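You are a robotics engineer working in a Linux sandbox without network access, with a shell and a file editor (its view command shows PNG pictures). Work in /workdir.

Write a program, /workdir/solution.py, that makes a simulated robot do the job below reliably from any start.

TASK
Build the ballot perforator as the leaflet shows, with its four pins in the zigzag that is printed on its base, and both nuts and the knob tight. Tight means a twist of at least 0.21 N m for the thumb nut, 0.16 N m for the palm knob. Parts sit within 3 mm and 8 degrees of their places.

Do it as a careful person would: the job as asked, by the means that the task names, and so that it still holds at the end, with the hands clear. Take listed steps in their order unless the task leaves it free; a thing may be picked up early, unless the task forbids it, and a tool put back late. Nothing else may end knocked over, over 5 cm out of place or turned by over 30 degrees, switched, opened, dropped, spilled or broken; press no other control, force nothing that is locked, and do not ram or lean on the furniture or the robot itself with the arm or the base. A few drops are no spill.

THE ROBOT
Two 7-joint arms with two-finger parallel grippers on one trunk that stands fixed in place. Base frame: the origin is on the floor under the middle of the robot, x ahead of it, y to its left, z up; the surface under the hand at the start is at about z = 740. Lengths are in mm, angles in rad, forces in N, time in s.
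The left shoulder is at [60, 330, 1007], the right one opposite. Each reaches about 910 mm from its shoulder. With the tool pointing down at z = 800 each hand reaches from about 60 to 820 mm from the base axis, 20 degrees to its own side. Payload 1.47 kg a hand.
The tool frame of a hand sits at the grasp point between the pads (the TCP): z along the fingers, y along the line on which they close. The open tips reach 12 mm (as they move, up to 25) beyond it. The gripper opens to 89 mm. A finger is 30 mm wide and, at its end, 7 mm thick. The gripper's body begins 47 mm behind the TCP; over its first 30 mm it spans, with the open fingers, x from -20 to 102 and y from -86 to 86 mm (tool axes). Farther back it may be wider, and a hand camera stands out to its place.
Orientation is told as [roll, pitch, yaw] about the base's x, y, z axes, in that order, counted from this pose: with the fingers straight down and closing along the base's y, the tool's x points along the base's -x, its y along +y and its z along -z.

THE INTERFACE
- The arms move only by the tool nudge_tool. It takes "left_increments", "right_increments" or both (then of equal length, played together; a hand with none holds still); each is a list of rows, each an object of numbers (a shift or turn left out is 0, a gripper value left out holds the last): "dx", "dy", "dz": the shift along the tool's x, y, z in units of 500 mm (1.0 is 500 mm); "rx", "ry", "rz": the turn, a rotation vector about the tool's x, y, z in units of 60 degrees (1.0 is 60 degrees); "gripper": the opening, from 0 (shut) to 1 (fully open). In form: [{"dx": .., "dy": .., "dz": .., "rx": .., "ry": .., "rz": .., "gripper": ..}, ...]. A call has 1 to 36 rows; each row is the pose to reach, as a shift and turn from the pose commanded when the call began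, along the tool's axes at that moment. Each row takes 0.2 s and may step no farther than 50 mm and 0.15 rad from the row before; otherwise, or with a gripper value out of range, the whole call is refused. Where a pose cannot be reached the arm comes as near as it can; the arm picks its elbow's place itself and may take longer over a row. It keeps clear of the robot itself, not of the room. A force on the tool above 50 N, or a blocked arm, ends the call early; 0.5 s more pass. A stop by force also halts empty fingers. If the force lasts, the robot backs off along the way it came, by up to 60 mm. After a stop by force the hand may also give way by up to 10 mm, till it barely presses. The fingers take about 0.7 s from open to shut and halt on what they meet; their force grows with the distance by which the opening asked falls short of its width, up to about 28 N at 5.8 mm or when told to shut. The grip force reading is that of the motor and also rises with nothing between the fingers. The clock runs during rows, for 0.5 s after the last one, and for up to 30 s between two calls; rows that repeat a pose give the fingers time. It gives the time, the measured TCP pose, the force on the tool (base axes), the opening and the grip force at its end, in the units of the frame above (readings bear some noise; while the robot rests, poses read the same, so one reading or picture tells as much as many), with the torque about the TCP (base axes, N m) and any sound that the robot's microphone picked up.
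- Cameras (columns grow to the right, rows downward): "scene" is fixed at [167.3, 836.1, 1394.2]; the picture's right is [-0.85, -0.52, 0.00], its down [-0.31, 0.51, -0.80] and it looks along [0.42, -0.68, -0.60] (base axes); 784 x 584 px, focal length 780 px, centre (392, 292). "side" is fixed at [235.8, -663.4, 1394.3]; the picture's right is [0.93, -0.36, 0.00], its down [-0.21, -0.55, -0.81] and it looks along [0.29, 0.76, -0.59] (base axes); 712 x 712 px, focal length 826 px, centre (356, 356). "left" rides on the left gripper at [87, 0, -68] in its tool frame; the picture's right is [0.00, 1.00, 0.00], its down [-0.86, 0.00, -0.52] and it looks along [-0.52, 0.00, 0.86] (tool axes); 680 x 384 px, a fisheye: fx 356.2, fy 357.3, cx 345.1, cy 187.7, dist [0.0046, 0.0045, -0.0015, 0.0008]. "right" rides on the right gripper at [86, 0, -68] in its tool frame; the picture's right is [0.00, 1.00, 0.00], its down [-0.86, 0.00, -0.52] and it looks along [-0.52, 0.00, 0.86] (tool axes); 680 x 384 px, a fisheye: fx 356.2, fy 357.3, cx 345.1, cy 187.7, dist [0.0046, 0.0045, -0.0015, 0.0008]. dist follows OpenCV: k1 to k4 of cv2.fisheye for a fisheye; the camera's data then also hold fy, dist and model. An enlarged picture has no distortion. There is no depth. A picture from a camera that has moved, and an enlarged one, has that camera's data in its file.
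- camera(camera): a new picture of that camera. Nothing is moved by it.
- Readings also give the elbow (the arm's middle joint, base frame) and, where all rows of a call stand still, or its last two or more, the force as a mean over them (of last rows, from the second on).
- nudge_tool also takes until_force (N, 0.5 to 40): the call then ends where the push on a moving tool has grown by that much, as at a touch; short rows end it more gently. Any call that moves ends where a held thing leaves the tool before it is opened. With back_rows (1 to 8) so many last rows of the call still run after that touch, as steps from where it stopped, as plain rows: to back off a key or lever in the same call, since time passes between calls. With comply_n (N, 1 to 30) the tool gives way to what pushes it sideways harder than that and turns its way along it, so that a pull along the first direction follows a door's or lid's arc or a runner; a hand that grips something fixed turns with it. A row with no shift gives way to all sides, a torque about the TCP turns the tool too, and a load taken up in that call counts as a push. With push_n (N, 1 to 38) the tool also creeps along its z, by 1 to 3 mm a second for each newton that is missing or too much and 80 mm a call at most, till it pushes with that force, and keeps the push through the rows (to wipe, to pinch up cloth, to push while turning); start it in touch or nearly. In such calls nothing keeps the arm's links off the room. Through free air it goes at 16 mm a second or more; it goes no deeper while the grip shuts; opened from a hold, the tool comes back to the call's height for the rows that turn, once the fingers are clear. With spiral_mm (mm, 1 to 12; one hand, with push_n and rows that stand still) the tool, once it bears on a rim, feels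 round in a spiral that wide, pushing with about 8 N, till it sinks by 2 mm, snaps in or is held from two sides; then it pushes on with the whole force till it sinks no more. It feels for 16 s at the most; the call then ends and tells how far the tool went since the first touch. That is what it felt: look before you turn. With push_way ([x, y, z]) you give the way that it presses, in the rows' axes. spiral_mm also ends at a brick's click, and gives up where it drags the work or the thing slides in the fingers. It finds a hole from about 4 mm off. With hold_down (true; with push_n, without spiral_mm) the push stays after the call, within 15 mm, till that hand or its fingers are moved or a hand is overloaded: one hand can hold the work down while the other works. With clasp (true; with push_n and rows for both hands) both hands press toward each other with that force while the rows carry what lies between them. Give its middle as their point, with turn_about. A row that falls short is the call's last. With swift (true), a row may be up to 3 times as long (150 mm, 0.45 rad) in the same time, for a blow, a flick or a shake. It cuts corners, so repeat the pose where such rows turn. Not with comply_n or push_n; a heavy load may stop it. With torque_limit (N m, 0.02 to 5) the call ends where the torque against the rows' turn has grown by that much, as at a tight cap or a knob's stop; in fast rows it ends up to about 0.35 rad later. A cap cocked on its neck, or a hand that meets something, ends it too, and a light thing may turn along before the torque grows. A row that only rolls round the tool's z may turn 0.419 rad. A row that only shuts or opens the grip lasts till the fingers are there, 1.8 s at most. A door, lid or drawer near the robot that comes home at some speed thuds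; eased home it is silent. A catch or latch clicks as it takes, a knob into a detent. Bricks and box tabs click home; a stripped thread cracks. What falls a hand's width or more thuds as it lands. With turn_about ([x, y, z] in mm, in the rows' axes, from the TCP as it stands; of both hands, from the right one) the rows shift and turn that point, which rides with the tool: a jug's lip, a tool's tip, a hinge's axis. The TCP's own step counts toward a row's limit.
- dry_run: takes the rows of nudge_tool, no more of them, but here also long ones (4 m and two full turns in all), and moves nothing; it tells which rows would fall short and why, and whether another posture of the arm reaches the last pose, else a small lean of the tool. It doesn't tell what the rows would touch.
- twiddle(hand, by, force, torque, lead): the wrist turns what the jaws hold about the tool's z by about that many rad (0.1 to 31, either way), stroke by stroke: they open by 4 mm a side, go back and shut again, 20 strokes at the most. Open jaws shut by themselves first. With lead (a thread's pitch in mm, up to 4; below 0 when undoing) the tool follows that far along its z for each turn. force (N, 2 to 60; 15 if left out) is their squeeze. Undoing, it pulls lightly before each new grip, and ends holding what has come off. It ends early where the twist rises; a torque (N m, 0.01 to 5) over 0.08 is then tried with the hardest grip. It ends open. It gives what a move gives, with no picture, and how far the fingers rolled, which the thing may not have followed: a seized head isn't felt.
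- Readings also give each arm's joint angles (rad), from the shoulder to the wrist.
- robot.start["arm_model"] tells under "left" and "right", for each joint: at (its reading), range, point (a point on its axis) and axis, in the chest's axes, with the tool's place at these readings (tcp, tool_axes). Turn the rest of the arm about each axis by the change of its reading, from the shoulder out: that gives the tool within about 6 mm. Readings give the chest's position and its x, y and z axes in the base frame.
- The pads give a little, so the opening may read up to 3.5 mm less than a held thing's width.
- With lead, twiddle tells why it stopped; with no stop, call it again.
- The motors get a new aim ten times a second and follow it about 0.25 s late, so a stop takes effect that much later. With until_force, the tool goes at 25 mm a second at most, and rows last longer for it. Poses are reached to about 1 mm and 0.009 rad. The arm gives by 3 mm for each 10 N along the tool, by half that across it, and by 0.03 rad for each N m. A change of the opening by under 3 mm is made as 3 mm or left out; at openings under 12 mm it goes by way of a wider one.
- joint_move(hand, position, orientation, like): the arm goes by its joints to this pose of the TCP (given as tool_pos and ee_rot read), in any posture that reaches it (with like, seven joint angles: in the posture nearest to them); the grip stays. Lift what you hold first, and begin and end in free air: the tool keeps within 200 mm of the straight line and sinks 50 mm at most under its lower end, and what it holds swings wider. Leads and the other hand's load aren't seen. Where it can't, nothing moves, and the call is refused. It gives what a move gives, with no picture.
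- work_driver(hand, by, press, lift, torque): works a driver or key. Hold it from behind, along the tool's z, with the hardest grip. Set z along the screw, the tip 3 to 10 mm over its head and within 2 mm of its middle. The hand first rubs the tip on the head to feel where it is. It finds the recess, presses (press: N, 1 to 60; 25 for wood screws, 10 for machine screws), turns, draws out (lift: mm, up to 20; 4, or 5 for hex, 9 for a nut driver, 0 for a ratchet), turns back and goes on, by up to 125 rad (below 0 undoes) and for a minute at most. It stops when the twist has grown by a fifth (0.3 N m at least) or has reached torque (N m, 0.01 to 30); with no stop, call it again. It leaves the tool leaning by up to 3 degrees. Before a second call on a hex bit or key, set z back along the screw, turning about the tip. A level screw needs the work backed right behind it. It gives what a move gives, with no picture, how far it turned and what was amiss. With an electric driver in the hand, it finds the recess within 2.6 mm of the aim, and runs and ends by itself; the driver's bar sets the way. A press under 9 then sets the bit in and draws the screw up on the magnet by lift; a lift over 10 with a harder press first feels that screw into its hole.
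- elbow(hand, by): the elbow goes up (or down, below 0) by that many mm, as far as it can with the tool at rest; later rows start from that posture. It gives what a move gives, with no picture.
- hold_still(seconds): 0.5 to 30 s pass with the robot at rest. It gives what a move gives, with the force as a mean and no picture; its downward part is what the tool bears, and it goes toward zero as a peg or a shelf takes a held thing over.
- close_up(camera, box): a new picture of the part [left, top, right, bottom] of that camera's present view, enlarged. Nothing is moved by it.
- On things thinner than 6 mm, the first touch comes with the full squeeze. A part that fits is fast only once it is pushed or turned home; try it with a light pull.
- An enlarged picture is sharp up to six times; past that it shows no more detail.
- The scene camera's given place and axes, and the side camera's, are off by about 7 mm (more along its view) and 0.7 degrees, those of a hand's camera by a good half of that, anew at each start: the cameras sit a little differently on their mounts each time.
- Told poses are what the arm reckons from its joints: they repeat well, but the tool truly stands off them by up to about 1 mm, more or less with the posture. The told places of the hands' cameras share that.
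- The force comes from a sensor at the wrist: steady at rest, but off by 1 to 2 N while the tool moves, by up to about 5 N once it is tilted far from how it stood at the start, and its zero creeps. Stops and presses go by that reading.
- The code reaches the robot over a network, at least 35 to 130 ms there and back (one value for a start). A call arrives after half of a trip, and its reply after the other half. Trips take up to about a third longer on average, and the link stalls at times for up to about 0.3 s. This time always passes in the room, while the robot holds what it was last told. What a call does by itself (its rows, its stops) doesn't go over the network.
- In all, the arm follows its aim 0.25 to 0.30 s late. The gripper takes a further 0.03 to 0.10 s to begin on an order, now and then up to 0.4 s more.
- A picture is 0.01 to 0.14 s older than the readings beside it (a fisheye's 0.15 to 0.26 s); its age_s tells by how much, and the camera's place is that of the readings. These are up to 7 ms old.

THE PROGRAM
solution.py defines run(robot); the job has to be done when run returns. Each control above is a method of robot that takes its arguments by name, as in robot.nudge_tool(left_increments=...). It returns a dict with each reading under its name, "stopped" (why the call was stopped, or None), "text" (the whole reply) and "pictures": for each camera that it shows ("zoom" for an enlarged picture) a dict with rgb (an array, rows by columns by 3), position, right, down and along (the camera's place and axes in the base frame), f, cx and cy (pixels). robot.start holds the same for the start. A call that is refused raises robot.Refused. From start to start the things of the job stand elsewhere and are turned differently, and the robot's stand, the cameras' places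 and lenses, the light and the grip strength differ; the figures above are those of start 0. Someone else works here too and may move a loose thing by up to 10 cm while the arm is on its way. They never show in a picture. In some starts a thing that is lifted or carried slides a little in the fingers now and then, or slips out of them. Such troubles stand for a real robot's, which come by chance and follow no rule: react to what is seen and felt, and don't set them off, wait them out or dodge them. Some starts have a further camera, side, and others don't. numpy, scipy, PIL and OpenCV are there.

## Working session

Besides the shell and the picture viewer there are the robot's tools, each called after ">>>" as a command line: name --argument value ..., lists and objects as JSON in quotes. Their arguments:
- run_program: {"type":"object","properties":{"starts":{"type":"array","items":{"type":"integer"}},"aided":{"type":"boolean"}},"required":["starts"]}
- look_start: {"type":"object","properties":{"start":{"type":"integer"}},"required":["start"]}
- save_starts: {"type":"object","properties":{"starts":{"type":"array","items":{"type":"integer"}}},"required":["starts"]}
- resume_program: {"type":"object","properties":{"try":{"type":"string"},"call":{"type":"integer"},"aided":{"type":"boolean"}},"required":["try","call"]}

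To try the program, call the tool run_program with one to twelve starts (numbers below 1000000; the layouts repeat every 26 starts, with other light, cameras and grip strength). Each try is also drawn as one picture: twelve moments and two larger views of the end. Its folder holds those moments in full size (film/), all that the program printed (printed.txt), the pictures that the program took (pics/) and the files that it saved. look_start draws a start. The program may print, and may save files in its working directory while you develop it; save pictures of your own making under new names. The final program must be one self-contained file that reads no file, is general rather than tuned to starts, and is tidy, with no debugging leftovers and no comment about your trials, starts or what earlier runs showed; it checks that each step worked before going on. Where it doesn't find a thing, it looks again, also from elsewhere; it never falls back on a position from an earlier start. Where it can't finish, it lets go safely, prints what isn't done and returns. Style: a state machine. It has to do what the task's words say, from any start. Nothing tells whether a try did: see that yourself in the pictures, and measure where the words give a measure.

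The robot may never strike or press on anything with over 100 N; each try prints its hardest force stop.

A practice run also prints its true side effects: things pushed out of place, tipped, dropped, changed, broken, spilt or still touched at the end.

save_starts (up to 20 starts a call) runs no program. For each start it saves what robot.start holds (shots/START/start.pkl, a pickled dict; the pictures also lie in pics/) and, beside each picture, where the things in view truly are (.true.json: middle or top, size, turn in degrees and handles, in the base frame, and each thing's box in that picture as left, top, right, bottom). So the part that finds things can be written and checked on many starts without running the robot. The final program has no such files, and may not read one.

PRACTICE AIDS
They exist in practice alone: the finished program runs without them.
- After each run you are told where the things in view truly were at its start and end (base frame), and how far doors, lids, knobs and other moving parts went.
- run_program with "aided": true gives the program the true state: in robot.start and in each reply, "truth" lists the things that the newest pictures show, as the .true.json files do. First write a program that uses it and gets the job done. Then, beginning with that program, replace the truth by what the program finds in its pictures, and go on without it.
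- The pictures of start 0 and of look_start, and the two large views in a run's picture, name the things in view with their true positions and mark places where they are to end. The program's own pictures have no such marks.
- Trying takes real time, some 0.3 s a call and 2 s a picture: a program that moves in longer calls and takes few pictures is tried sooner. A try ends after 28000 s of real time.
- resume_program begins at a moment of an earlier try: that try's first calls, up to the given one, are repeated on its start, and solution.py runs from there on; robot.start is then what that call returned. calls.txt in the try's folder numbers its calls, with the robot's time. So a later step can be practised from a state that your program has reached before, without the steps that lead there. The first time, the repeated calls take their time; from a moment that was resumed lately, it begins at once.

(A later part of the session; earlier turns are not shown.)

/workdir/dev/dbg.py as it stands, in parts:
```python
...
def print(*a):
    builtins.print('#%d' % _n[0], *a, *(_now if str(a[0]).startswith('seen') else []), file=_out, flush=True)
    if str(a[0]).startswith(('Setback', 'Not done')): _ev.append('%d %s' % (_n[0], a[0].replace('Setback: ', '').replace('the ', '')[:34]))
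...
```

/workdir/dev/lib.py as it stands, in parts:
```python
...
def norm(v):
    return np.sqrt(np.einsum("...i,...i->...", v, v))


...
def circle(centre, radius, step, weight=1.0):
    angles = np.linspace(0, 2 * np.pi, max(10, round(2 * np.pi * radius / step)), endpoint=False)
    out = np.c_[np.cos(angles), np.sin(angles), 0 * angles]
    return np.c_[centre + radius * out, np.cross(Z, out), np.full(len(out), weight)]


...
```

```bash
cd /workdir && cmp solution.py final_061.py && echo same && wc -l solution.py
```

```text
same
2167 solution.py
```

>>> run_program --starts '[30041,30042,30043,30044,30045,30046,30047,30048]'

```text
start 30041: the program ran to its end; ended at 1513 s after 809 calls; force stops 0; side effects: none; picture: runs/062_start30041/film.png
truly, at the start (base frame, mm): perforator base middle [495.0, 205.0, 792.0], turned -85.0 degrees; die plate middle [610.0, 568.0, 756.0], turned 46.0 degrees; guide plate middle [535.0, 408.0, 752.0], turned -14.0 degrees; pin plate middle [725.0, -214.0, 744.0], turned -16.0 degrees; press plate middle [461.0, 6.0, 750.0], turned -12.0 degrees; marking pin middle [653.0, 96.0, 745.0], turned 66.0 degrees; marking pin middle [603.0, 250.0, 745.0], turned -2.0 degrees; marking pin middle [591.0, 131.0, 745.0], turned 27.0 degrees; marking pin middle [755.0, 465.0, 745.0], turned 121.0 degrees; buffer sleeve middle [668.0, 212.0, 750.0], turned 62.0 degrees; buffer sleeve middle [749.0, 406.0, 750.0], turned 15.0 degrees; thumb nut middle [703.0, -13.0, 747.0], turned 59.0 degrees; thumb nut middle [811.0, -58.0, 747.0], turned -29.0 degrees; palm knob middle [779.0, 46.0, 756.0], turned -68.0 degrees; plate rest middle [588.0, -28.0, 746.0], turned -93.0 degrees; plate rest middle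 [592.0, 497.0, 746.0], turned -127.0 degrees
truly, at the end (base frame, mm): perforator base middle [495.0, 205.0, 792.0], turned -85.0 degrees; die plate middle [494.0, 205.0, 764.0], turned -85.0 degrees; guide plate middle [495.0, 204.0, 773.0], turned 95.0 degrees; pin plate middle [495.0, 204.0, 802.0], turned 96.0 degrees; press plate middle [495.0, 204.0, 828.0], turned 95.0 degrees; marking pin middle [510.0, 195.0, 795.0], turned -52.0 degrees; marking pin middle [480.0, 214.0, 795.0], turned -128.0 degrees; marking pin middle [506.0, 238.0, 795.0], turned -39.0 degrees; marking pin middle [484.0, 170.0, 795.0], turned -164.0 degrees; buffer sleeve middle [501.0, 142.0, 788.0], turned 67.0 degrees; buffer sleeve middle [489.0, 266.0, 788.0], turned -85.0 degrees; thumb nut middle [501.0, 143.0, 835.0], turned -169.0 degrees; thumb nut middle [489.0, 266.0, 835.0], turned 7.0 degrees; palm knob middle [495.0, 204.0, 844.0], turned 87.0 degrees
Fitted: die plate.
Fitted: guide plate.
Fitted: buffer sleeve.
Fitted: buffer sleeve.
Fitted: pin plate.
Setback: the grip has missed the marking pin.
Fitted: marking pin.
Fitted: marking pin.
Fitted: marking pin.
Fitted: marking pin.
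Fitted: press plate.
Fitted: thumb nut.
Fitted: thumb nut.
The thumb nut stands a twist of 0.39 N m.
The thumb nut stands a twist of 0.33 N m.
The palm knob stands a twist of 0.55 N m.
Fitted: palm knob.
The perforator is built, with both nuts and the knob tight.

start 30042: the program ran to its end; ended at 1498 s after 804 calls; force stops 0; side effects: none; picture: runs/062_start30042/film.png
truly, at the start (base frame, mm): perforator base middle [614.0, 150.0, 792.0], turned -91.0 degrees; die plate middle [490.0, 443.0, 753.0], turned 10.0 degrees; guide plate middle [654.0, 346.0, 752.0], turned -96.0 degrees; pin plate middle [423.0, -135.0, 744.0], turned -66.0 degrees; press plate middle [622.0, -231.0, 760.0], turned 79.0 degrees; marking pin middle [627.0, 495.0, 745.0], turned -140.0 degrees; marking pin middle [707.0, 199.0, 745.0], turned 139.0 degrees; marking pin middle [500.0, 173.0, 745.0], turned 10.0 degrees; marking pin middle [781.0, 246.0, 745.0], turned 115.0 degrees; buffer sleeve middle [733.0, 386.0, 750.0], turned -31.0 degrees; buffer sleeve middle [727.0, 293.0, 750.0], turned 176.0 degrees; thumb nut middle [511.0, 33.0, 747.0], turned 97.0 degrees; thumb nut middle [690.0, -106.0, 747.0], turned 82.0 degrees; palm knob middle [896.0, -106.0, 756.0], turned 36.0 degrees; plate rest middle [575.0, -139.0, 746.0], turned -96.0 degrees; plate rest middle [595.0, 375.0, 746.0], turned -90.0 degrees
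truly, at the end (base frame, mm): perforator base middle [614.0, 150.0, 792.0], turned -91.0 degrees; die plate middle [614.0, 149.0, 764.0], turned -91.0 degrees; guide plate middle [614.0, 150.0, 773.0], turned -91.0 degrees; pin plate middle [613.0, 150.0, 802.0], turned -91.0 degrees; press plate middle [614.0, 150.0, 828.0], turned -90.0 degrees; marking pin middle [598.0, 118.0, 795.0], turned 118.0 degrees; marking pin middle [627.0, 139.0, 795.0], turned 83.0 degrees; marking pin middle [600.0, 161.0, 795.0], turned 90.0 degrees; marking pin middle [628.0, 183.0, 795.0], turned 102.0 degrees; buffer sleeve middle [615.0, 212.0, 788.0], turned -36.0 degrees; buffer sleeve middle [613.0, 88.0, 788.0], turned -172.0 degrees; thumb nut middle [614.0, 212.0, 834.0], turned 113.0 degrees; thumb nut middle [613.0, 88.0, 835.0], turned -78.0 degrees; palm knob middle [614.0, 150.0, 844.0], turned 6.0 degrees
Fitted: die plate.
Fitted: guide plate.
Fitted: buffer sleeve.
Fitted: buffer sleeve.
Fitted: pin plate.
Fitted: marking pin.
Fitted: marking pin.
Fitted: marking pin.
Fitted: marking pin.
Fitted: press plate.
Fitted: thumb nut.
Fitted: thumb nut.
The thumb nut stands a twist of 0.39 N m.
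The thumb nut stands a twist of 0.45 N m.
The palm knob stands a twist of 0.61 N m.
Fitted: palm knob.
The perforator is built, with both nuts and the knob tight.

start 30043: the program ran to its end; ended at 1823 s after 1004 calls; force stops 0; side effects: none; picture: runs/062_start30043/film.png
truly, at the start (base frame, mm): perforator base middle [486.0, 187.0, 792.0], turned 43.0 degrees; die plate middle [474.0, 384.0, 750.0], turned -65.0 degrees; guide plate middle [659.0, 484.0, 755.0], turned 101.0 degrees; pin plate middle [430.0, -157.0, 744.0], turned -88.0 degrees; press plate middle [669.0, -163.0, 760.0], turned 88.0 degrees; marking pin middle [636.0, 174.0, 745.0], turned -147.0 degrees; marking pin middle [446.0, 23.0, 745.0], turned -26.0 degrees; marking pin middle [781.0, 82.0, 745.0], turned 20.0 degrees; marking pin middle [681.0, 73.0, 745.0], turned 14.0 degrees; buffer sleeve middle [657.0, 301.0, 750.0], turned -35.0 degrees; buffer sleeve middle [740.0, 427.0, 750.0], turned -124.0 degrees; thumb nut middle [567.0, 5.0, 747.0], turned -172.0 degrees; thumb nut middle [724.0, 8.0, 747.0], turned -59.0 degrees; palm knob middle [757.0, -89.0, 756.0], turned 52.0 degrees; plate rest middle [590.0, 419.0, 746.0], turned -87.0 degrees; plate rest middle [614.0, -115.0, 746.0], turned -98.0 degrees
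truly, at the end (base frame, mm): perforator base middle [486.0, 187.0, 792.0], turned 43.0 degrees; die plate middle [486.0, 187.0, 764.0], turned 43.0 degrees; guide plate middle [486.0, 187.0, 773.0], turned -137.0 degrees; pin plate middle [486.0, 186.0, 802.0], turned -137.0 degrees; press plate middle [487.0, 187.0, 828.0], turned 43.0 degrees; marking pin middle [520.0, 198.0, 795.0], turned -156.0 degrees; marking pin middle [488.0, 169.0, 795.0], turned -158.0 degrees; marking pin middle [485.0, 204.0, 795.0], turned -29.0 degrees; marking pin middle [453.0, 174.0, 794.0], turned 9.0 degrees; buffer sleeve middle [531.0, 229.0, 788.0], turned -52.0 degrees; buffer sleeve middle [441.0, 144.0, 788.0], turned 146.0 degrees; thumb nut middle [441.0, 145.0, 834.0], turned 102.0 degrees; thumb nut middle [532.0, 229.0, 835.0], turned -89.0 degrees; palm knob middle [486.0, 187.0, 844.0], turned -10.0 degrees
Fitted: die plate.
Fitted: guide plate.
Fitted: buffer sleeve.
Fitted: buffer sleeve.
Fitted: pin plate.
Fitted: marking pin.
Fitted: marking pin.
Fitted: marking pin.
Fitted: marking pin.
Setback: the press plate has slipped.
Setback: the press plate has slipped.
Fitted: press plate.
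Fitted: thumb nut.
Fitted: thumb nut.
The thumb nut stands a twist of 0.47 N m.
The thumb nut stands a twist of 0.40 N m.
The palm knob stands a twist of 0.43 N m.
Fitted: palm knob.
The perforator is built, with both nuts and the knob tight.

start 30044: the program ran to its end; ended at 1398 s after 755 calls; force stops 0; side effects: none; picture: runs/062_start30044/film.png
truly, at the start (base frame, mm): perforator base middle [470.0, 132.0, 792.0], turned -172.0 degrees; die plate middle [446.0, 272.0, 744.0], turned 4.0 degrees; guide plate middle [603.0, 448.0, 756.0], turned 118.0 degrees; pin plate middle [436.0, -60.0, 744.0], turned 55.0 degrees; press plate middle [603.0, -190.0, 762.0], turned -61.0 degrees; marking pin middle [645.0, 36.0, 745.0], turned 62.0 degrees; marking pin middle [638.0, -24.0, 745.0], turned -57.0 degrees; marking pin middle [756.0, -67.0, 745.0], turned -49.0 degrees; marking pin middle [733.0, 398.0, 745.0], turned -53.0 degrees; buffer sleeve middle [644.0, 238.0, 750.0], turned 163.0 degrees; buffer sleeve middle [624.0, 148.0, 750.0], turned 86.0 degrees; thumb nut middle [716.0, -136.0, 747.0], turned 14.0 degrees; thumb nut middle [806.0, -211.0, 747.0], turned -20.0 degrees; palm knob middle [733.0, -267.0, 756.0], turned 85.0 degrees; circuit board middle [620.0, -764.0, 760.0], turned -90.0 degrees; cell cradle middle [520.0, -844.0, 748.0], turned -90.0 degrees
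truly, at the end (base frame, mm): perforator base middle [470.0, 132.0, 792.0], turned -172.0 degrees; die plate middle [471.0, 131.0, 764.0], turned 8.0 degrees; guide plate middle [470.0, 132.0, 773.0], turned -171.0 degrees; pin plate middle [470.0, 132.0, 802.0], turned -171.0 degrees; press plate middle [470.0, 131.0, 828.0], turned 8.0 degrees; marking pin middle [461.0, 117.0, 795.0], turned -162.0 degrees; marking pin middle [435.0, 141.0, 795.0], turned -6.0 degrees; marking pin middle [505.0, 123.0, 795.0], turned -157.0 degrees; marking pin middle [479.0, 148.0, 795.0], turned -37.0 degrees; buffer sleeve middle [409.0, 123.0, 788.0], turned 77.0 degrees; buffer sleeve middle [531.0, 141.0, 788.0], turned 93.0 degrees; thumb nut middle [409.0, 123.0, 834.0], turned 14.0 degrees; thumb nut middle [531.0, 141.0, 835.0], turned 89.0 degrees; palm knob middle [470.0, 131.0, 844.0], turned -26.0 degrees; plate rest middle [532.0, 414.0, 746.0], turned -62.0 degrees
Fitted: die plate.
Fitted: guide plate.
Fitted: buffer sleeve.
Fitted: buffer sleeve.
Fitted: pin plate.
Fitted: marking pin.
Fitted: marking pin.
Fitted: marking pin.
Fitted: marking pin.
Fitted: press plate.
Fitted: thumb nut.
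Fitted: thumb nut.
The thumb nut stands a twist of 0.43 N m.
The thumb nut stands a twist of 0.37 N m.
The palm knob stands a twist of 0.49 N m.
Fitted: palm knob.
The perforator is built, with both nuts and the knob tight.

start 30045: the program ran to its end; ended at 1205 s after 585 calls; force stops 0; side effects: none; picture: runs/062_start30045/film.png
truly, at the start (base frame, mm): perforator base middle [489.0, 99.0, 792.0], turned 98.0 degrees; die plate middle [392.0, 364.0, 751.0], turned -150.0 degrees; guide plate middle [540.0, 359.0, 757.0], turned -89.0 degrees; pin plate middle [472.0, -102.0, 750.0], turned -62.0 degrees; press plate middle [803.0, -143.0, 750.0], turned 14.0 degrees; marking pin middle [665.0, 166.0, 745.0], turned -59.0 degrees; marking pin middle [738.0, 402.0, 745.0], turned -42.0 degrees; marking pin middle [691.0, 341.0, 745.0], turned -97.0 degrees; marking pin middle [680.0, 42.0, 745.0], turned 8.0 degrees; buffer sleeve middle [590.0, 155.0, 750.0], turned 95.0 degrees; buffer sleeve middle [884.0, 421.0, 750.0], turned -165.0 degrees; thumb nut middle [615.0, 52.0, 747.0], turned -60.0 degrees; thumb nut middle [846.0, -223.0, 747.0], turned 170.0 degrees; palm knob middle [614.0, -224.0, 756.0], turned -173.0 degrees; plate rest middle [595.0, -95.0, 746.0], turned -90.0 degrees; plate rest middle [495.0, 359.0, 746.0], turned -89.0 degrees
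truly, at the end (base frame, mm): perforator base middle [489.0, 99.0, 792.0], turned 98.0 degrees; die plate middle [489.0, 99.0, 764.0], turned 98.0 degrees; guide plate middle [489.0, 99.0, 773.0], turned -82.0 degrees; pin plate middle [472.0, -102.0, 750.0], turned -62.0 degrees; press plate middle [803.0, -143.0, 750.0], turned 14.0 degrees; marking pin middle [665.0, 166.0, 745.0], turned -59.0 degrees; marking pin middle [738.0, 402.0, 745.0], turned -42.0 degrees; marking pin middle [691.0, 341.0, 745.0], turned -97.0 degrees; marking pin middle [680.0, 42.0, 745.0], turned 8.0 degrees; buffer sleeve middle [497.0, 37.0, 788.0], turned 57.0 degrees; buffer sleeve middle [942.0, 383.0, 750.0], turned -17.0 degrees; thumb nut middle [615.0, 52.0, 747.0], turned -60.0 degrees; thumb nut middle [846.0, -223.0, 747.0], turned 170.0 degrees; palm knob middle [614.0, -224.0, 756.0], turned -173.0 degrees; plate rest middle [495.0, 359.0, 746.0], turned -89.0 degrees
Fitted: die plate.
Fitted: guide plate.
Fitted: buffer sleeve.
Setback: the buffer sleeve has slipped.
Setback: the buffer sleeve has slipped.
Setback: the buffer sleeve is out of reach.
Setback: the buffer sleeve is out of reach.
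Setback: the buffer sleeve is out of reach.
Setback: the buffer sleeve is out of reach.
Setback: the buffer sleeve is out of reach.
Not done: buffer sleeve not fitted, pin plate not fitted, marking pin not fitted, marking pin not fitted, marking pin not fitted, marking pin not fitted, press plate not fitted, thumb nut not fitted, thumb nut not fitted, palm knob not fitted.

start 30046: the program ran to its end; ended at 1625 s after 839 calls; force stops 0; side effects: none; picture: runs/062_start30046/film.png
truly, at the start (base frame, mm): perforator base middle [615.0, 179.0, 792.0], turned -94.0 degrees; die plate middle [452.0, 351.0, 744.0], turned -142.0 degrees; guide plate middle [429.0, 109.0, 745.0], turned -88.0 degrees; pin plate middle [493.0, -35.0, 744.0], turned 16.0 degrees; press plate middle [593.0, -225.0, 758.0], turned -101.0 degrees; marking pin middle [708.0, 493.0, 745.0], turned -167.0 degrees; marking pin middle [521.0, 133.0, 745.0], turned -35.0 degrees; marking pin middle [643.0, -40.0, 745.0], turned -1.0 degrees; marking pin middle [716.0, 21.0, 745.0], turned 78.0 degrees; buffer sleeve middle [726.0, 311.0, 750.0], turned -14.0 degrees; buffer sleeve middle [702.0, 368.0, 750.0], turned -14.0 degrees; thumb nut middle [679.0, -203.0, 747.0], turned -82.0 degrees; thumb nut middle [712.0, -57.0, 747.0], turned -145.0 degrees; palm knob middle [748.0, -164.0, 756.0], turned -152.0 degrees; plate rest middle [499.0, -133.0, 746.0], turned -72.0 degrees; plate rest middle [595.0, 375.0, 746.0], turned -90.0 degrees
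truly, at the end (base frame, mm): perforator base middle [615.0, 179.0, 792.0], turned -94.0 degrees; die plate middle [615.0, 178.0, 764.0], turned -94.0 degrees; guide plate middle [614.0, 178.0, 773.0], turned -94.0 degrees; pin plate middle [615.0, 179.0, 802.0], turned 86.0 degrees; press plate middle [615.0, 178.0, 828.0], turned 85.0 degrees; marking pin middle [628.0, 167.0, 795.0], turned 165.0 degrees; marking pin middle [599.0, 147.0, 795.0], turned 85.0 degrees; marking pin middle [602.0, 191.0, 795.0], turned -8.0 degrees; marking pin middle [631.0, 211.0, 795.0], turned 40.0 degrees; buffer sleeve middle [619.0, 241.0, 788.0], turned -18.0 degrees; buffer sleeve middle [610.0, 117.0, 788.0], turned -34.0 degrees; thumb nut middle [610.0, 117.0, 835.0], turned -96.0 degrees; thumb nut middle [619.0, 240.0, 835.0], turned -14.0 degrees; palm knob middle [615.0, 178.0, 844.0], turned 68.0 degrees
Fitted: die plate.
Fitted: guide plate.
Fitted: buffer sleeve.
Fitted: buffer sleeve.
Fitted: pin plate.
Fitted: marking pin.
Fitted: marking pin.
Fitted: marking pin.
Fitted: marking pin.
Fitted: press plate.
Fitted: thumb nut.
Fitted: thumb nut.
The thumb nut stands a twist of 0.40 N m.
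The thumb nut stands a twist of 0.38 N m.
The palm knob stands a twist of 0.49 N m.
Fitted: palm knob.
The perforator is built, with both nuts and the knob tight.

start 30047: the program ran to its end; ended at 1776 s after 955 calls; force stops 0; side effects: none; picture: runs/062_start30047/film.png
truly, at the start (base frame, mm): perforator base middle [595.0, 140.0, 792.0], turned -90.0 degrees; die plate middle [468.0, 448.0, 744.0], turned -100.0 degrees; guide plate middle [663.0, 341.0, 757.0], turned -99.0 degrees; pin plate middle [501.0, -50.0, 753.0], turned 54.0 degrees; press plate middle [689.0, -222.0, 757.0], turned 107.0 degrees; marking pin middle [624.0, 469.0, 745.0], turned -170.0 degrees; marking pin middle [507.0, 73.0, 745.0], turned -63.0 degrees; marking pin middle [784.0, -208.0, 745.0], turned 12.0 degrees; marking pin middle [672.0, 60.0, 745.0], turned 159.0 degrees; buffer sleeve middle [481.0, 161.0, 750.0], turned 43.0 degrees; buffer sleeve middle [683.0, 220.0, 750.0], turned -156.0 degrees; thumb nut middle [779.0, -97.0, 747.0], turned -15.0 degrees; thumb nut middle [352.0, -93.0, 747.0], turned -32.0 degrees; palm knob middle [885.0, -210.0, 756.0], turned -87.0 degrees; plate rest middle [588.0, -91.0, 746.0], turned -92.0 degrees; plate rest middle [618.0, 348.0, 746.0], turned -99.0 degrees
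truly, at the end (base frame, mm): perforator base middle [595.0, 140.0, 792.0], turned -90.0 degrees; die plate middle [596.0, 139.0, 764.0], turned -90.0 degrees; guide plate middle [595.0, 140.0, 773.0], turned -90.0 degrees; pin plate middle [595.0, 140.0, 802.0], turned 89.0 degrees; press plate middle [595.0, 140.0, 828.0], turned 90.0 degrees; marking pin middle [581.0, 151.0, 795.0], turned -19.0 degrees; marking pin middle [581.0, 107.0, 795.0], turned 75.0 degrees; marking pin middle [609.0, 129.0, 795.0], turned 77.0 degrees; marking pin middle [609.0, 173.0, 795.0], turned 114.0 degrees; buffer sleeve middle [595.0, 78.0, 788.0], turned 45.0 degrees; buffer sleeve middle [595.0, 201.0, 788.0], turned 175.0 degrees; thumb nut middle [595.0, 78.0, 834.0], turned 98.0 degrees; thumb nut middle [595.0, 202.0, 835.0], turned -176.0 degrees; palm knob middle [595.0, 140.0, 844.0], turned 41.0 degrees
Fitted: die plate.
Setback: the guide plate has slipped.
Fitted: guide plate.
Fitted: buffer sleeve.
Setback: the buffer sleeve is not where it was.
Fitted: buffer sleeve.
Fitted: pin plate.
Fitted: marking pin.
Fitted: marking pin.
Fitted: marking pin.
Fitted: marking pin.
Fitted: press plate.
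Setback: the thumb nut has slipped.
Fitted: thumb nut.
Fitted: thumb nut.
The thumb nut stands a twist of 0.29 N m.
The thumb nut stands a twist of 0.34 N m.
The palm knob stands a twist of 0.41 N m.
Fitted: palm knob.
The perforator is built, with both nuts and the knob tight.

start 30048: the program ran to its end; ended at 1490 s after 752 calls; force stops 0; side effects: none; picture: runs/062_start30048/film.png
truly, at the start (base frame, mm): perforator base middle [497.0, 134.0, 792.0], turned 101.0 degrees; die plate middle [600.0, 381.0, 756.0], turned 86.0 degrees; guide plate middle [678.0, 460.0, 752.0], turned -79.0 degrees; pin plate middle [476.0, -112.0, 751.0], turned -51.0 degrees; press plate middle [769.0, -208.0, 750.0], turned 97.0 degrees; marking pin middle [771.0, 498.0, 745.0], turned -53.0 degrees; marking pin middle [781.0, 275.0, 745.0], turned 12.0 degrees; marking pin middle [359.0, 213.0, 745.0], turned 44.0 degrees; marking pin middle [725.0, -77.0, 745.0], turned 8.0 degrees; buffer sleeve middle [771.0, 355.0, 750.0], turned -35.0 degrees; buffer sleeve middle [786.0, 423.0, 750.0], turned 79.0 degrees; thumb nut middle [608.0, -273.0, 747.0], turned 85.0 degrees; thumb nut middle [675.0, 135.0, 747.0], turned -96.0 degrees; palm knob middle [650.0, 39.0, 756.0], turned 74.0 degrees; plate rest middle [595.0, -95.0, 746.0], turned -90.0 degrees
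truly, at the end (base frame, mm): perforator base middle [497.0, 134.0, 792.0], turned 100.0 degrees; die plate middle [497.0, 133.0, 764.0], turned 100.0 degrees; guide plate middle [496.0, 134.0, 773.0], turned -80.0 degrees; pin plate middle [497.0, 134.0, 802.0], turned -79.0 degrees; press plate middle [497.0, 134.0, 828.0], turned 100.0 degrees; marking pin middle [513.0, 125.0, 795.0], turned -57.0 degrees; marking pin middle [504.0, 169.0, 795.0], turned -50.0 degrees; marking pin middle [489.0, 99.0, 795.0], turned -142.0 degrees; marking pin middle [481.0, 142.0, 795.0], turned 135.0 degrees; buffer sleeve middle [486.0, 195.0, 788.0], turned -156.0 degrees; buffer sleeve middle [508.0, 73.0, 788.0], turned 29.0 degrees; thumb nut middle [508.0, 73.0, 834.0], turned 83.0 degrees; thumb nut middle [485.0, 195.0, 835.0], turned -30.0 degrees; palm knob middle [497.0, 134.0, 844.0], turned -20.0 degrees
Fitted: die plate.
Fitted: guide plate.
Setback: the buffer sleeve is not where it was.
Fitted: buffer sleeve.
Fitted: buffer sleeve.
Fitted: pin plate.
Fitted: marking pin.
Fitted: marking pin.
Fitted: marking pin.
Fitted: marking pin.
Fitted: press plate.
Fitted: thumb nut.
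Fitted: thumb nut.
The thumb nut stands a twist of 0.30 N m.
The thumb nut stands a twist of 0.24 N m.
The palm knob stands a twist of 0.41 N m.
Fitted: palm knob.
The perforator is built, with both nuts and the knob tight.
```

View /workdir/runs/062_start30045/film.png

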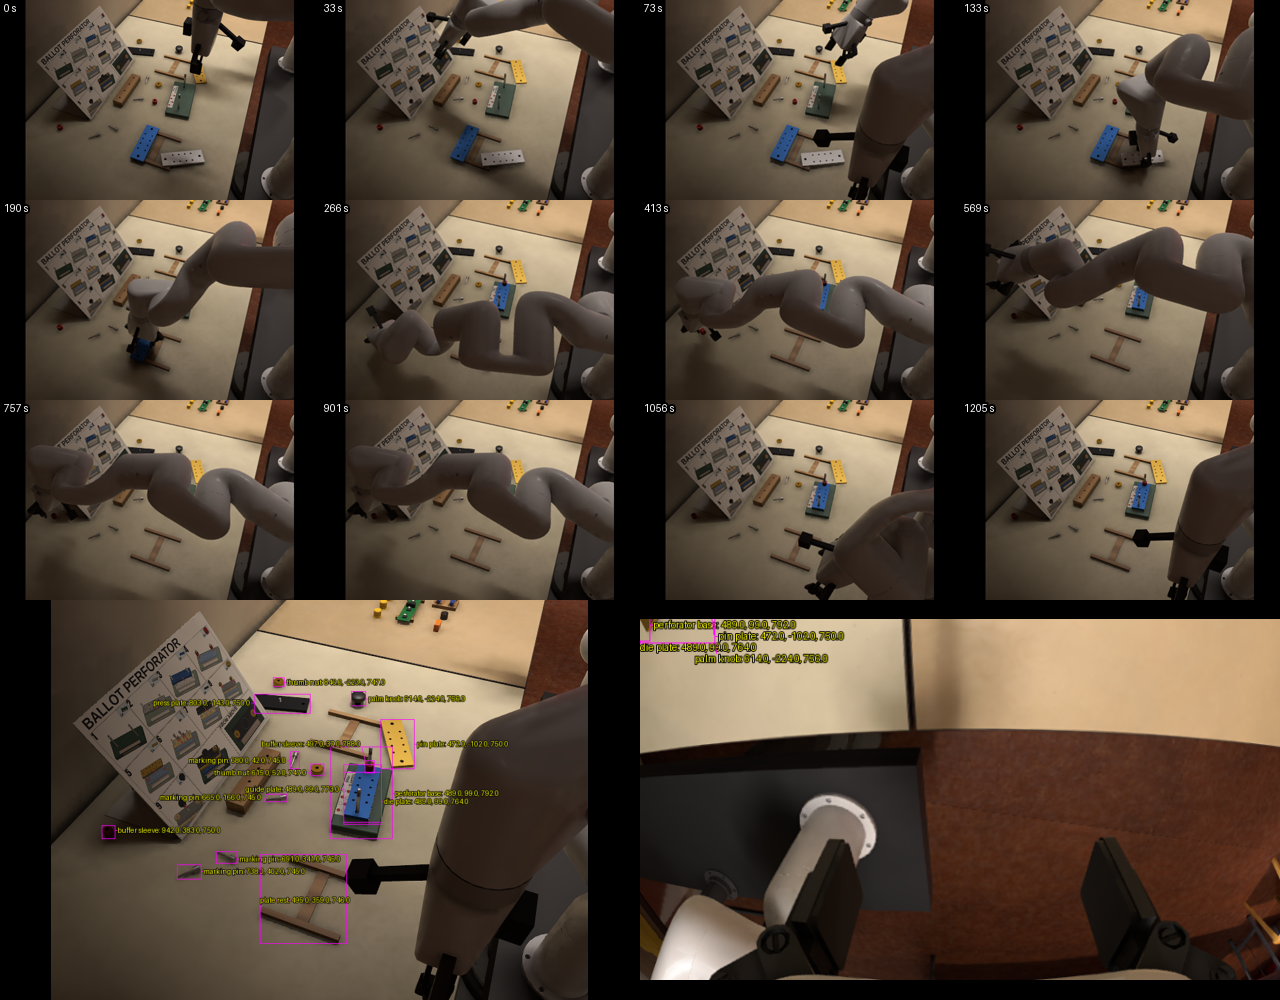

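```bash
cd /workdir; cat dev/zz.py; ls runs/062_start30045; grep -n -i "left the\|stopp\|thud\|sound" runs/062_start30045/calls.txt | cut -c1-260 | head; tail -n 4 runs/062_start30045/calls.txt | cut -c1-260
```

```text
import json,glob,numpy as np,cv2
D={30020:((615,178,-94),[(599,147),(629,167),(602,191),(631,211)]),
30021:((595,140,-90),[(581,151),(609,173),(581,107),(609,129)]),
30022:((497,134,101),[(512,126),(503,168),(489,99),(481,142)]),
30023:((620,141,-96),[(632,129),(607,154),(602,110),(636,173)]),
30024:((503,155,170),[(489,143),(473,175),(533,136),(516,167)]),
30025:((595,100,-90),[(581,67),(609,90),(581,111),(609,134)]),
30026:((584,134,-84),[(574,101),(594,169),(599,126),(569,144)]),
30027:((630,194,-83),[(616,204),(646,185),(641,228),(621,160)])}
S=2.2;tiles=[]
for s,((bx,by,a),pins) in D.items():
    a=np.radians(a);R=np.array([[np.cos(a),-np.sin(a)],[np.sin(a),np.cos(a)]])
    u,v=np.meshgrid(np.arange(-100,100,1/S),-np.arange(-60,60,1/S))
    P=np.dstack([np.dstack([u,v])@R.T+[bx,by],np.full(u.shape,760.)])
    best=None
    for f in sorted(glob.glob(f'runs/048_start{s}/pics/0[0-6]?_zoom.json')):
        c=json.load(open(f));im=cv2.imread(f[:-4]+'png');d=P-c['position'];z=d@c['along']
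        if z.min()<20: continue
        x=c['cx']+c['f']*(d@c['right'])/z;y=c['cy']+c['f']*(d@c['down'])/z
        ins=((x>0)&(x<im.shape[1])&(y>0)&(y<im.shape[0])).mean()
        sc=(ins>0.93)*c['f']/z.mean()
        if best is None or sc>best[0]:best=(sc,cv2.remap(im,x.astype('f4'),y.astype('f4'),cv2.INTER_LINEAR),f)
    t=best[1]
    for p in pins:
        q=R.T@(np.array(p)-[bx,by]);cv2.circle(t,(int((q[0]+100)*S),int((60-q[1])*S)),8,(0,255,255),2)
    cv2.putText(t,str(s),(4,16),0,0.55,(255,255,255),2);tiles.append(t)
tiles.append(tiles[0]*0)
cv2.imwrite('dev/zz048.png',np.vstack([np.hstack(tiles[i:i+3]) for i in (0,3,6)]))
calls.txt
film
film.png
pics
printed.txt
solution.py
580 1181.0 s close_up
581 1199.3 s nudge_tool
582 1202.1 s joint_move
583 1204.7 s joint_move
```

```bash
cd /workdir && ls -d runs/061_* && ls runs/061_start30039/film | head -40 && cat runs/061_start30039/printed.txt | tail -8; grep -rl "marking pin" runs/061_start30039 | head -5; for r in runs/061_* runs/062_*; do echo "$r slips=$(grep -c 'has slipped' $r/printed.txt) missed=$(grep -c 'has missed' $r/printed.txt) twists=$(grep -o '[0-9.]* N m' $r/printed.txt | cut -d' ' -f1 | tr '\n' ' ') $(cmp -s $r/solution.py solution.py && echo same)"; done
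```

```text
runs/061_start30008
runs/061_start30032
runs/061_start30036
runs/061_start30037
runs/061_start30038
runs/061_start30039
runs/061_start30040
runs/061_start9016
00_0s.png
01_36s.png
02_88s.png
03_145s.png
04_226s.png
05_314s.png
06_484s.png
07_667s.png
08_826s.png
09_971s.png
10_1197s.png
11_1397s.png
Fitted: press plate.
Fitted: thumb nut.
Fitted: thumb nut.
The thumb nut stands a twist of 0.38 N m.
The thumb nut stands a twist of 0.41 N m.
The palm knob stands a twist of 0.62 N m.
Fitted: palm knob.
The perforator is built, with both nuts and the knob tight.
runs/061_start30039/solution.py
runs/061_start30039/printed.txt
runs/061_start30008 slips=0 missed=1 twists=0.29 0.27 0.42  same
runs/061_start30032 slips=1 missed=0 twists=0.45 0.49 0.68  same
runs/061_start30036 slips=0 missed=1 twists=0.38 0.39 0.50  same
runs/061_start30037 slips=0 missed=0 twists=0.45 0.39 0.61  same
runs/061_start30038 slips=3 missed=0 twists=0.41 0.37 0.50  same
runs/061_start30039 slips=0 missed=0 twists=0.38 0.41 0.62  same
runs/061_start30040 slips=5 missed=1 twists=0.28 0.31 0.47  same
runs/061_start9016 slips=1 missed=1 twists=0.28 0.27 0.41  same
runs/062_start30041 slips=0 missed=1 twists=0.39 0.33 0.55  same
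runs/062_start30042 slips=0 missed=0 twists=0.39 0.45 0.61  same
runs/062_start30043 slips=2 missed=0 twists=0.47 0.40 0.43  same
runs/062_start30044 slips=0 missed=0 twists=0.43 0.37 0.49  same
runs/062_start30045 slips=2 missed=0 twists= same
runs/062_start30046 slips=0 missed=0 twists=0.40 0.38 0.49  same
runs/062_start30047 slips=2 missed=0 twists=0.29 0.34 0.41  same
runs/062_start30048 slips=0 missed=0 twists=0.30 0.24 0.41  same
```

```bash
cd /workdir && cat > dev/zz2.py <<'E'
import json,glob,numpy as np,cv2
D={30041:((495,205,-85),[(510,195),(480,214),(506,238),(484,170)]),
30042:((614,150,-91),[(598,118),(627,139),(600,161),(628,183)]),
30043:((486,187,43),[(520,198),(488,169),(485,204),(453,174)]),
30044:((470,132,-172),[(461,117),(435,141),(505,123),(479,148)]),
30046:((615,179,-94),[(628,167),(599,147),(602,191),(631,211)]),
30047:((595,140,-90),[(581,151),(581,107),(609,129),(609,173)]),
30048:((497,134,100.5),[(513,125),(504,169),(489,99),(481,142)])}
W=np.array([(-33,14),(-11,-14),(11,14),(33,-14)])
S=2.2;tiles=[]
for s,((bx,by,a),pins) in D.items():
    a=np.radians(a);R=np.array([[np.cos(a),-np.sin(a)],[np.sin(a),np.cos(a)]])
    u,v=np.meshgrid(np.arange(-100,100,1/S),-np.arange(-60,60,1/S))
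    P=np.dstack([np.dstack([u,v])@R.T+[bx,by],np.full(u.shape,760.)])
    best=None
    for f in sorted(glob.glob(f'runs/062_start{s}/pics/0[0-6]?_zoom.json')):
        c=json.load(open(f));im=cv2.imread(f[:-4]+'png');d=P-c['position'];z=d@c['along']
        if z.min()<20: continue
        x=c['cx']+c['f']*(d@c['right'])/z;y=c['cy']+c['f']*(d@c['down'])/z
        ins=((x>0)&(x<im.shape[1])&(y>0)&(y<im.shape[0])).mean()
        sc=(ins>0.93)*c['f']/z.mean()
        if best is None or sc>best[0]:best=(sc,cv2.remap(im,x.astype('f4'),y.astype('f4'),cv2.INTER_LINEAR),f)
    t=best[1];e=[]
    for p in pins:
        q=R.T@(np.array(p)-[bx,by]);cv2.circle(t,(int((q[0]+100)*S),int((60-q[1])*S)),8,(0,255,255),2)
        e.append(np.linalg.norm(W-q,axis=1).min())
    print(s,'worst pin offset %.1f mm'%max(e))
    cv2.putText(t,str(s),(4,16),0,0.55,(255,255,255),2);tiles.append(t)
while len(tiles)<9: tiles.append(tiles[0]*0)
cv2.imwrite('dev/zz062.png',np.vstack([np.hstack(tiles[i:i+3]) for i in (0,3,6)]))
E
python dev/zz2.py
```

```text
30041 worst pin offset 1.1 mm
30042 worst pin offset 1.6 mm
30043 worst pin offset 1.3 mm
30044 worst pin offset 0.6 mm
30046 worst pin offset 0.3 mm
30047 worst pin offset 0.0 mm
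30048 worst pin offset 0.8 mm
```

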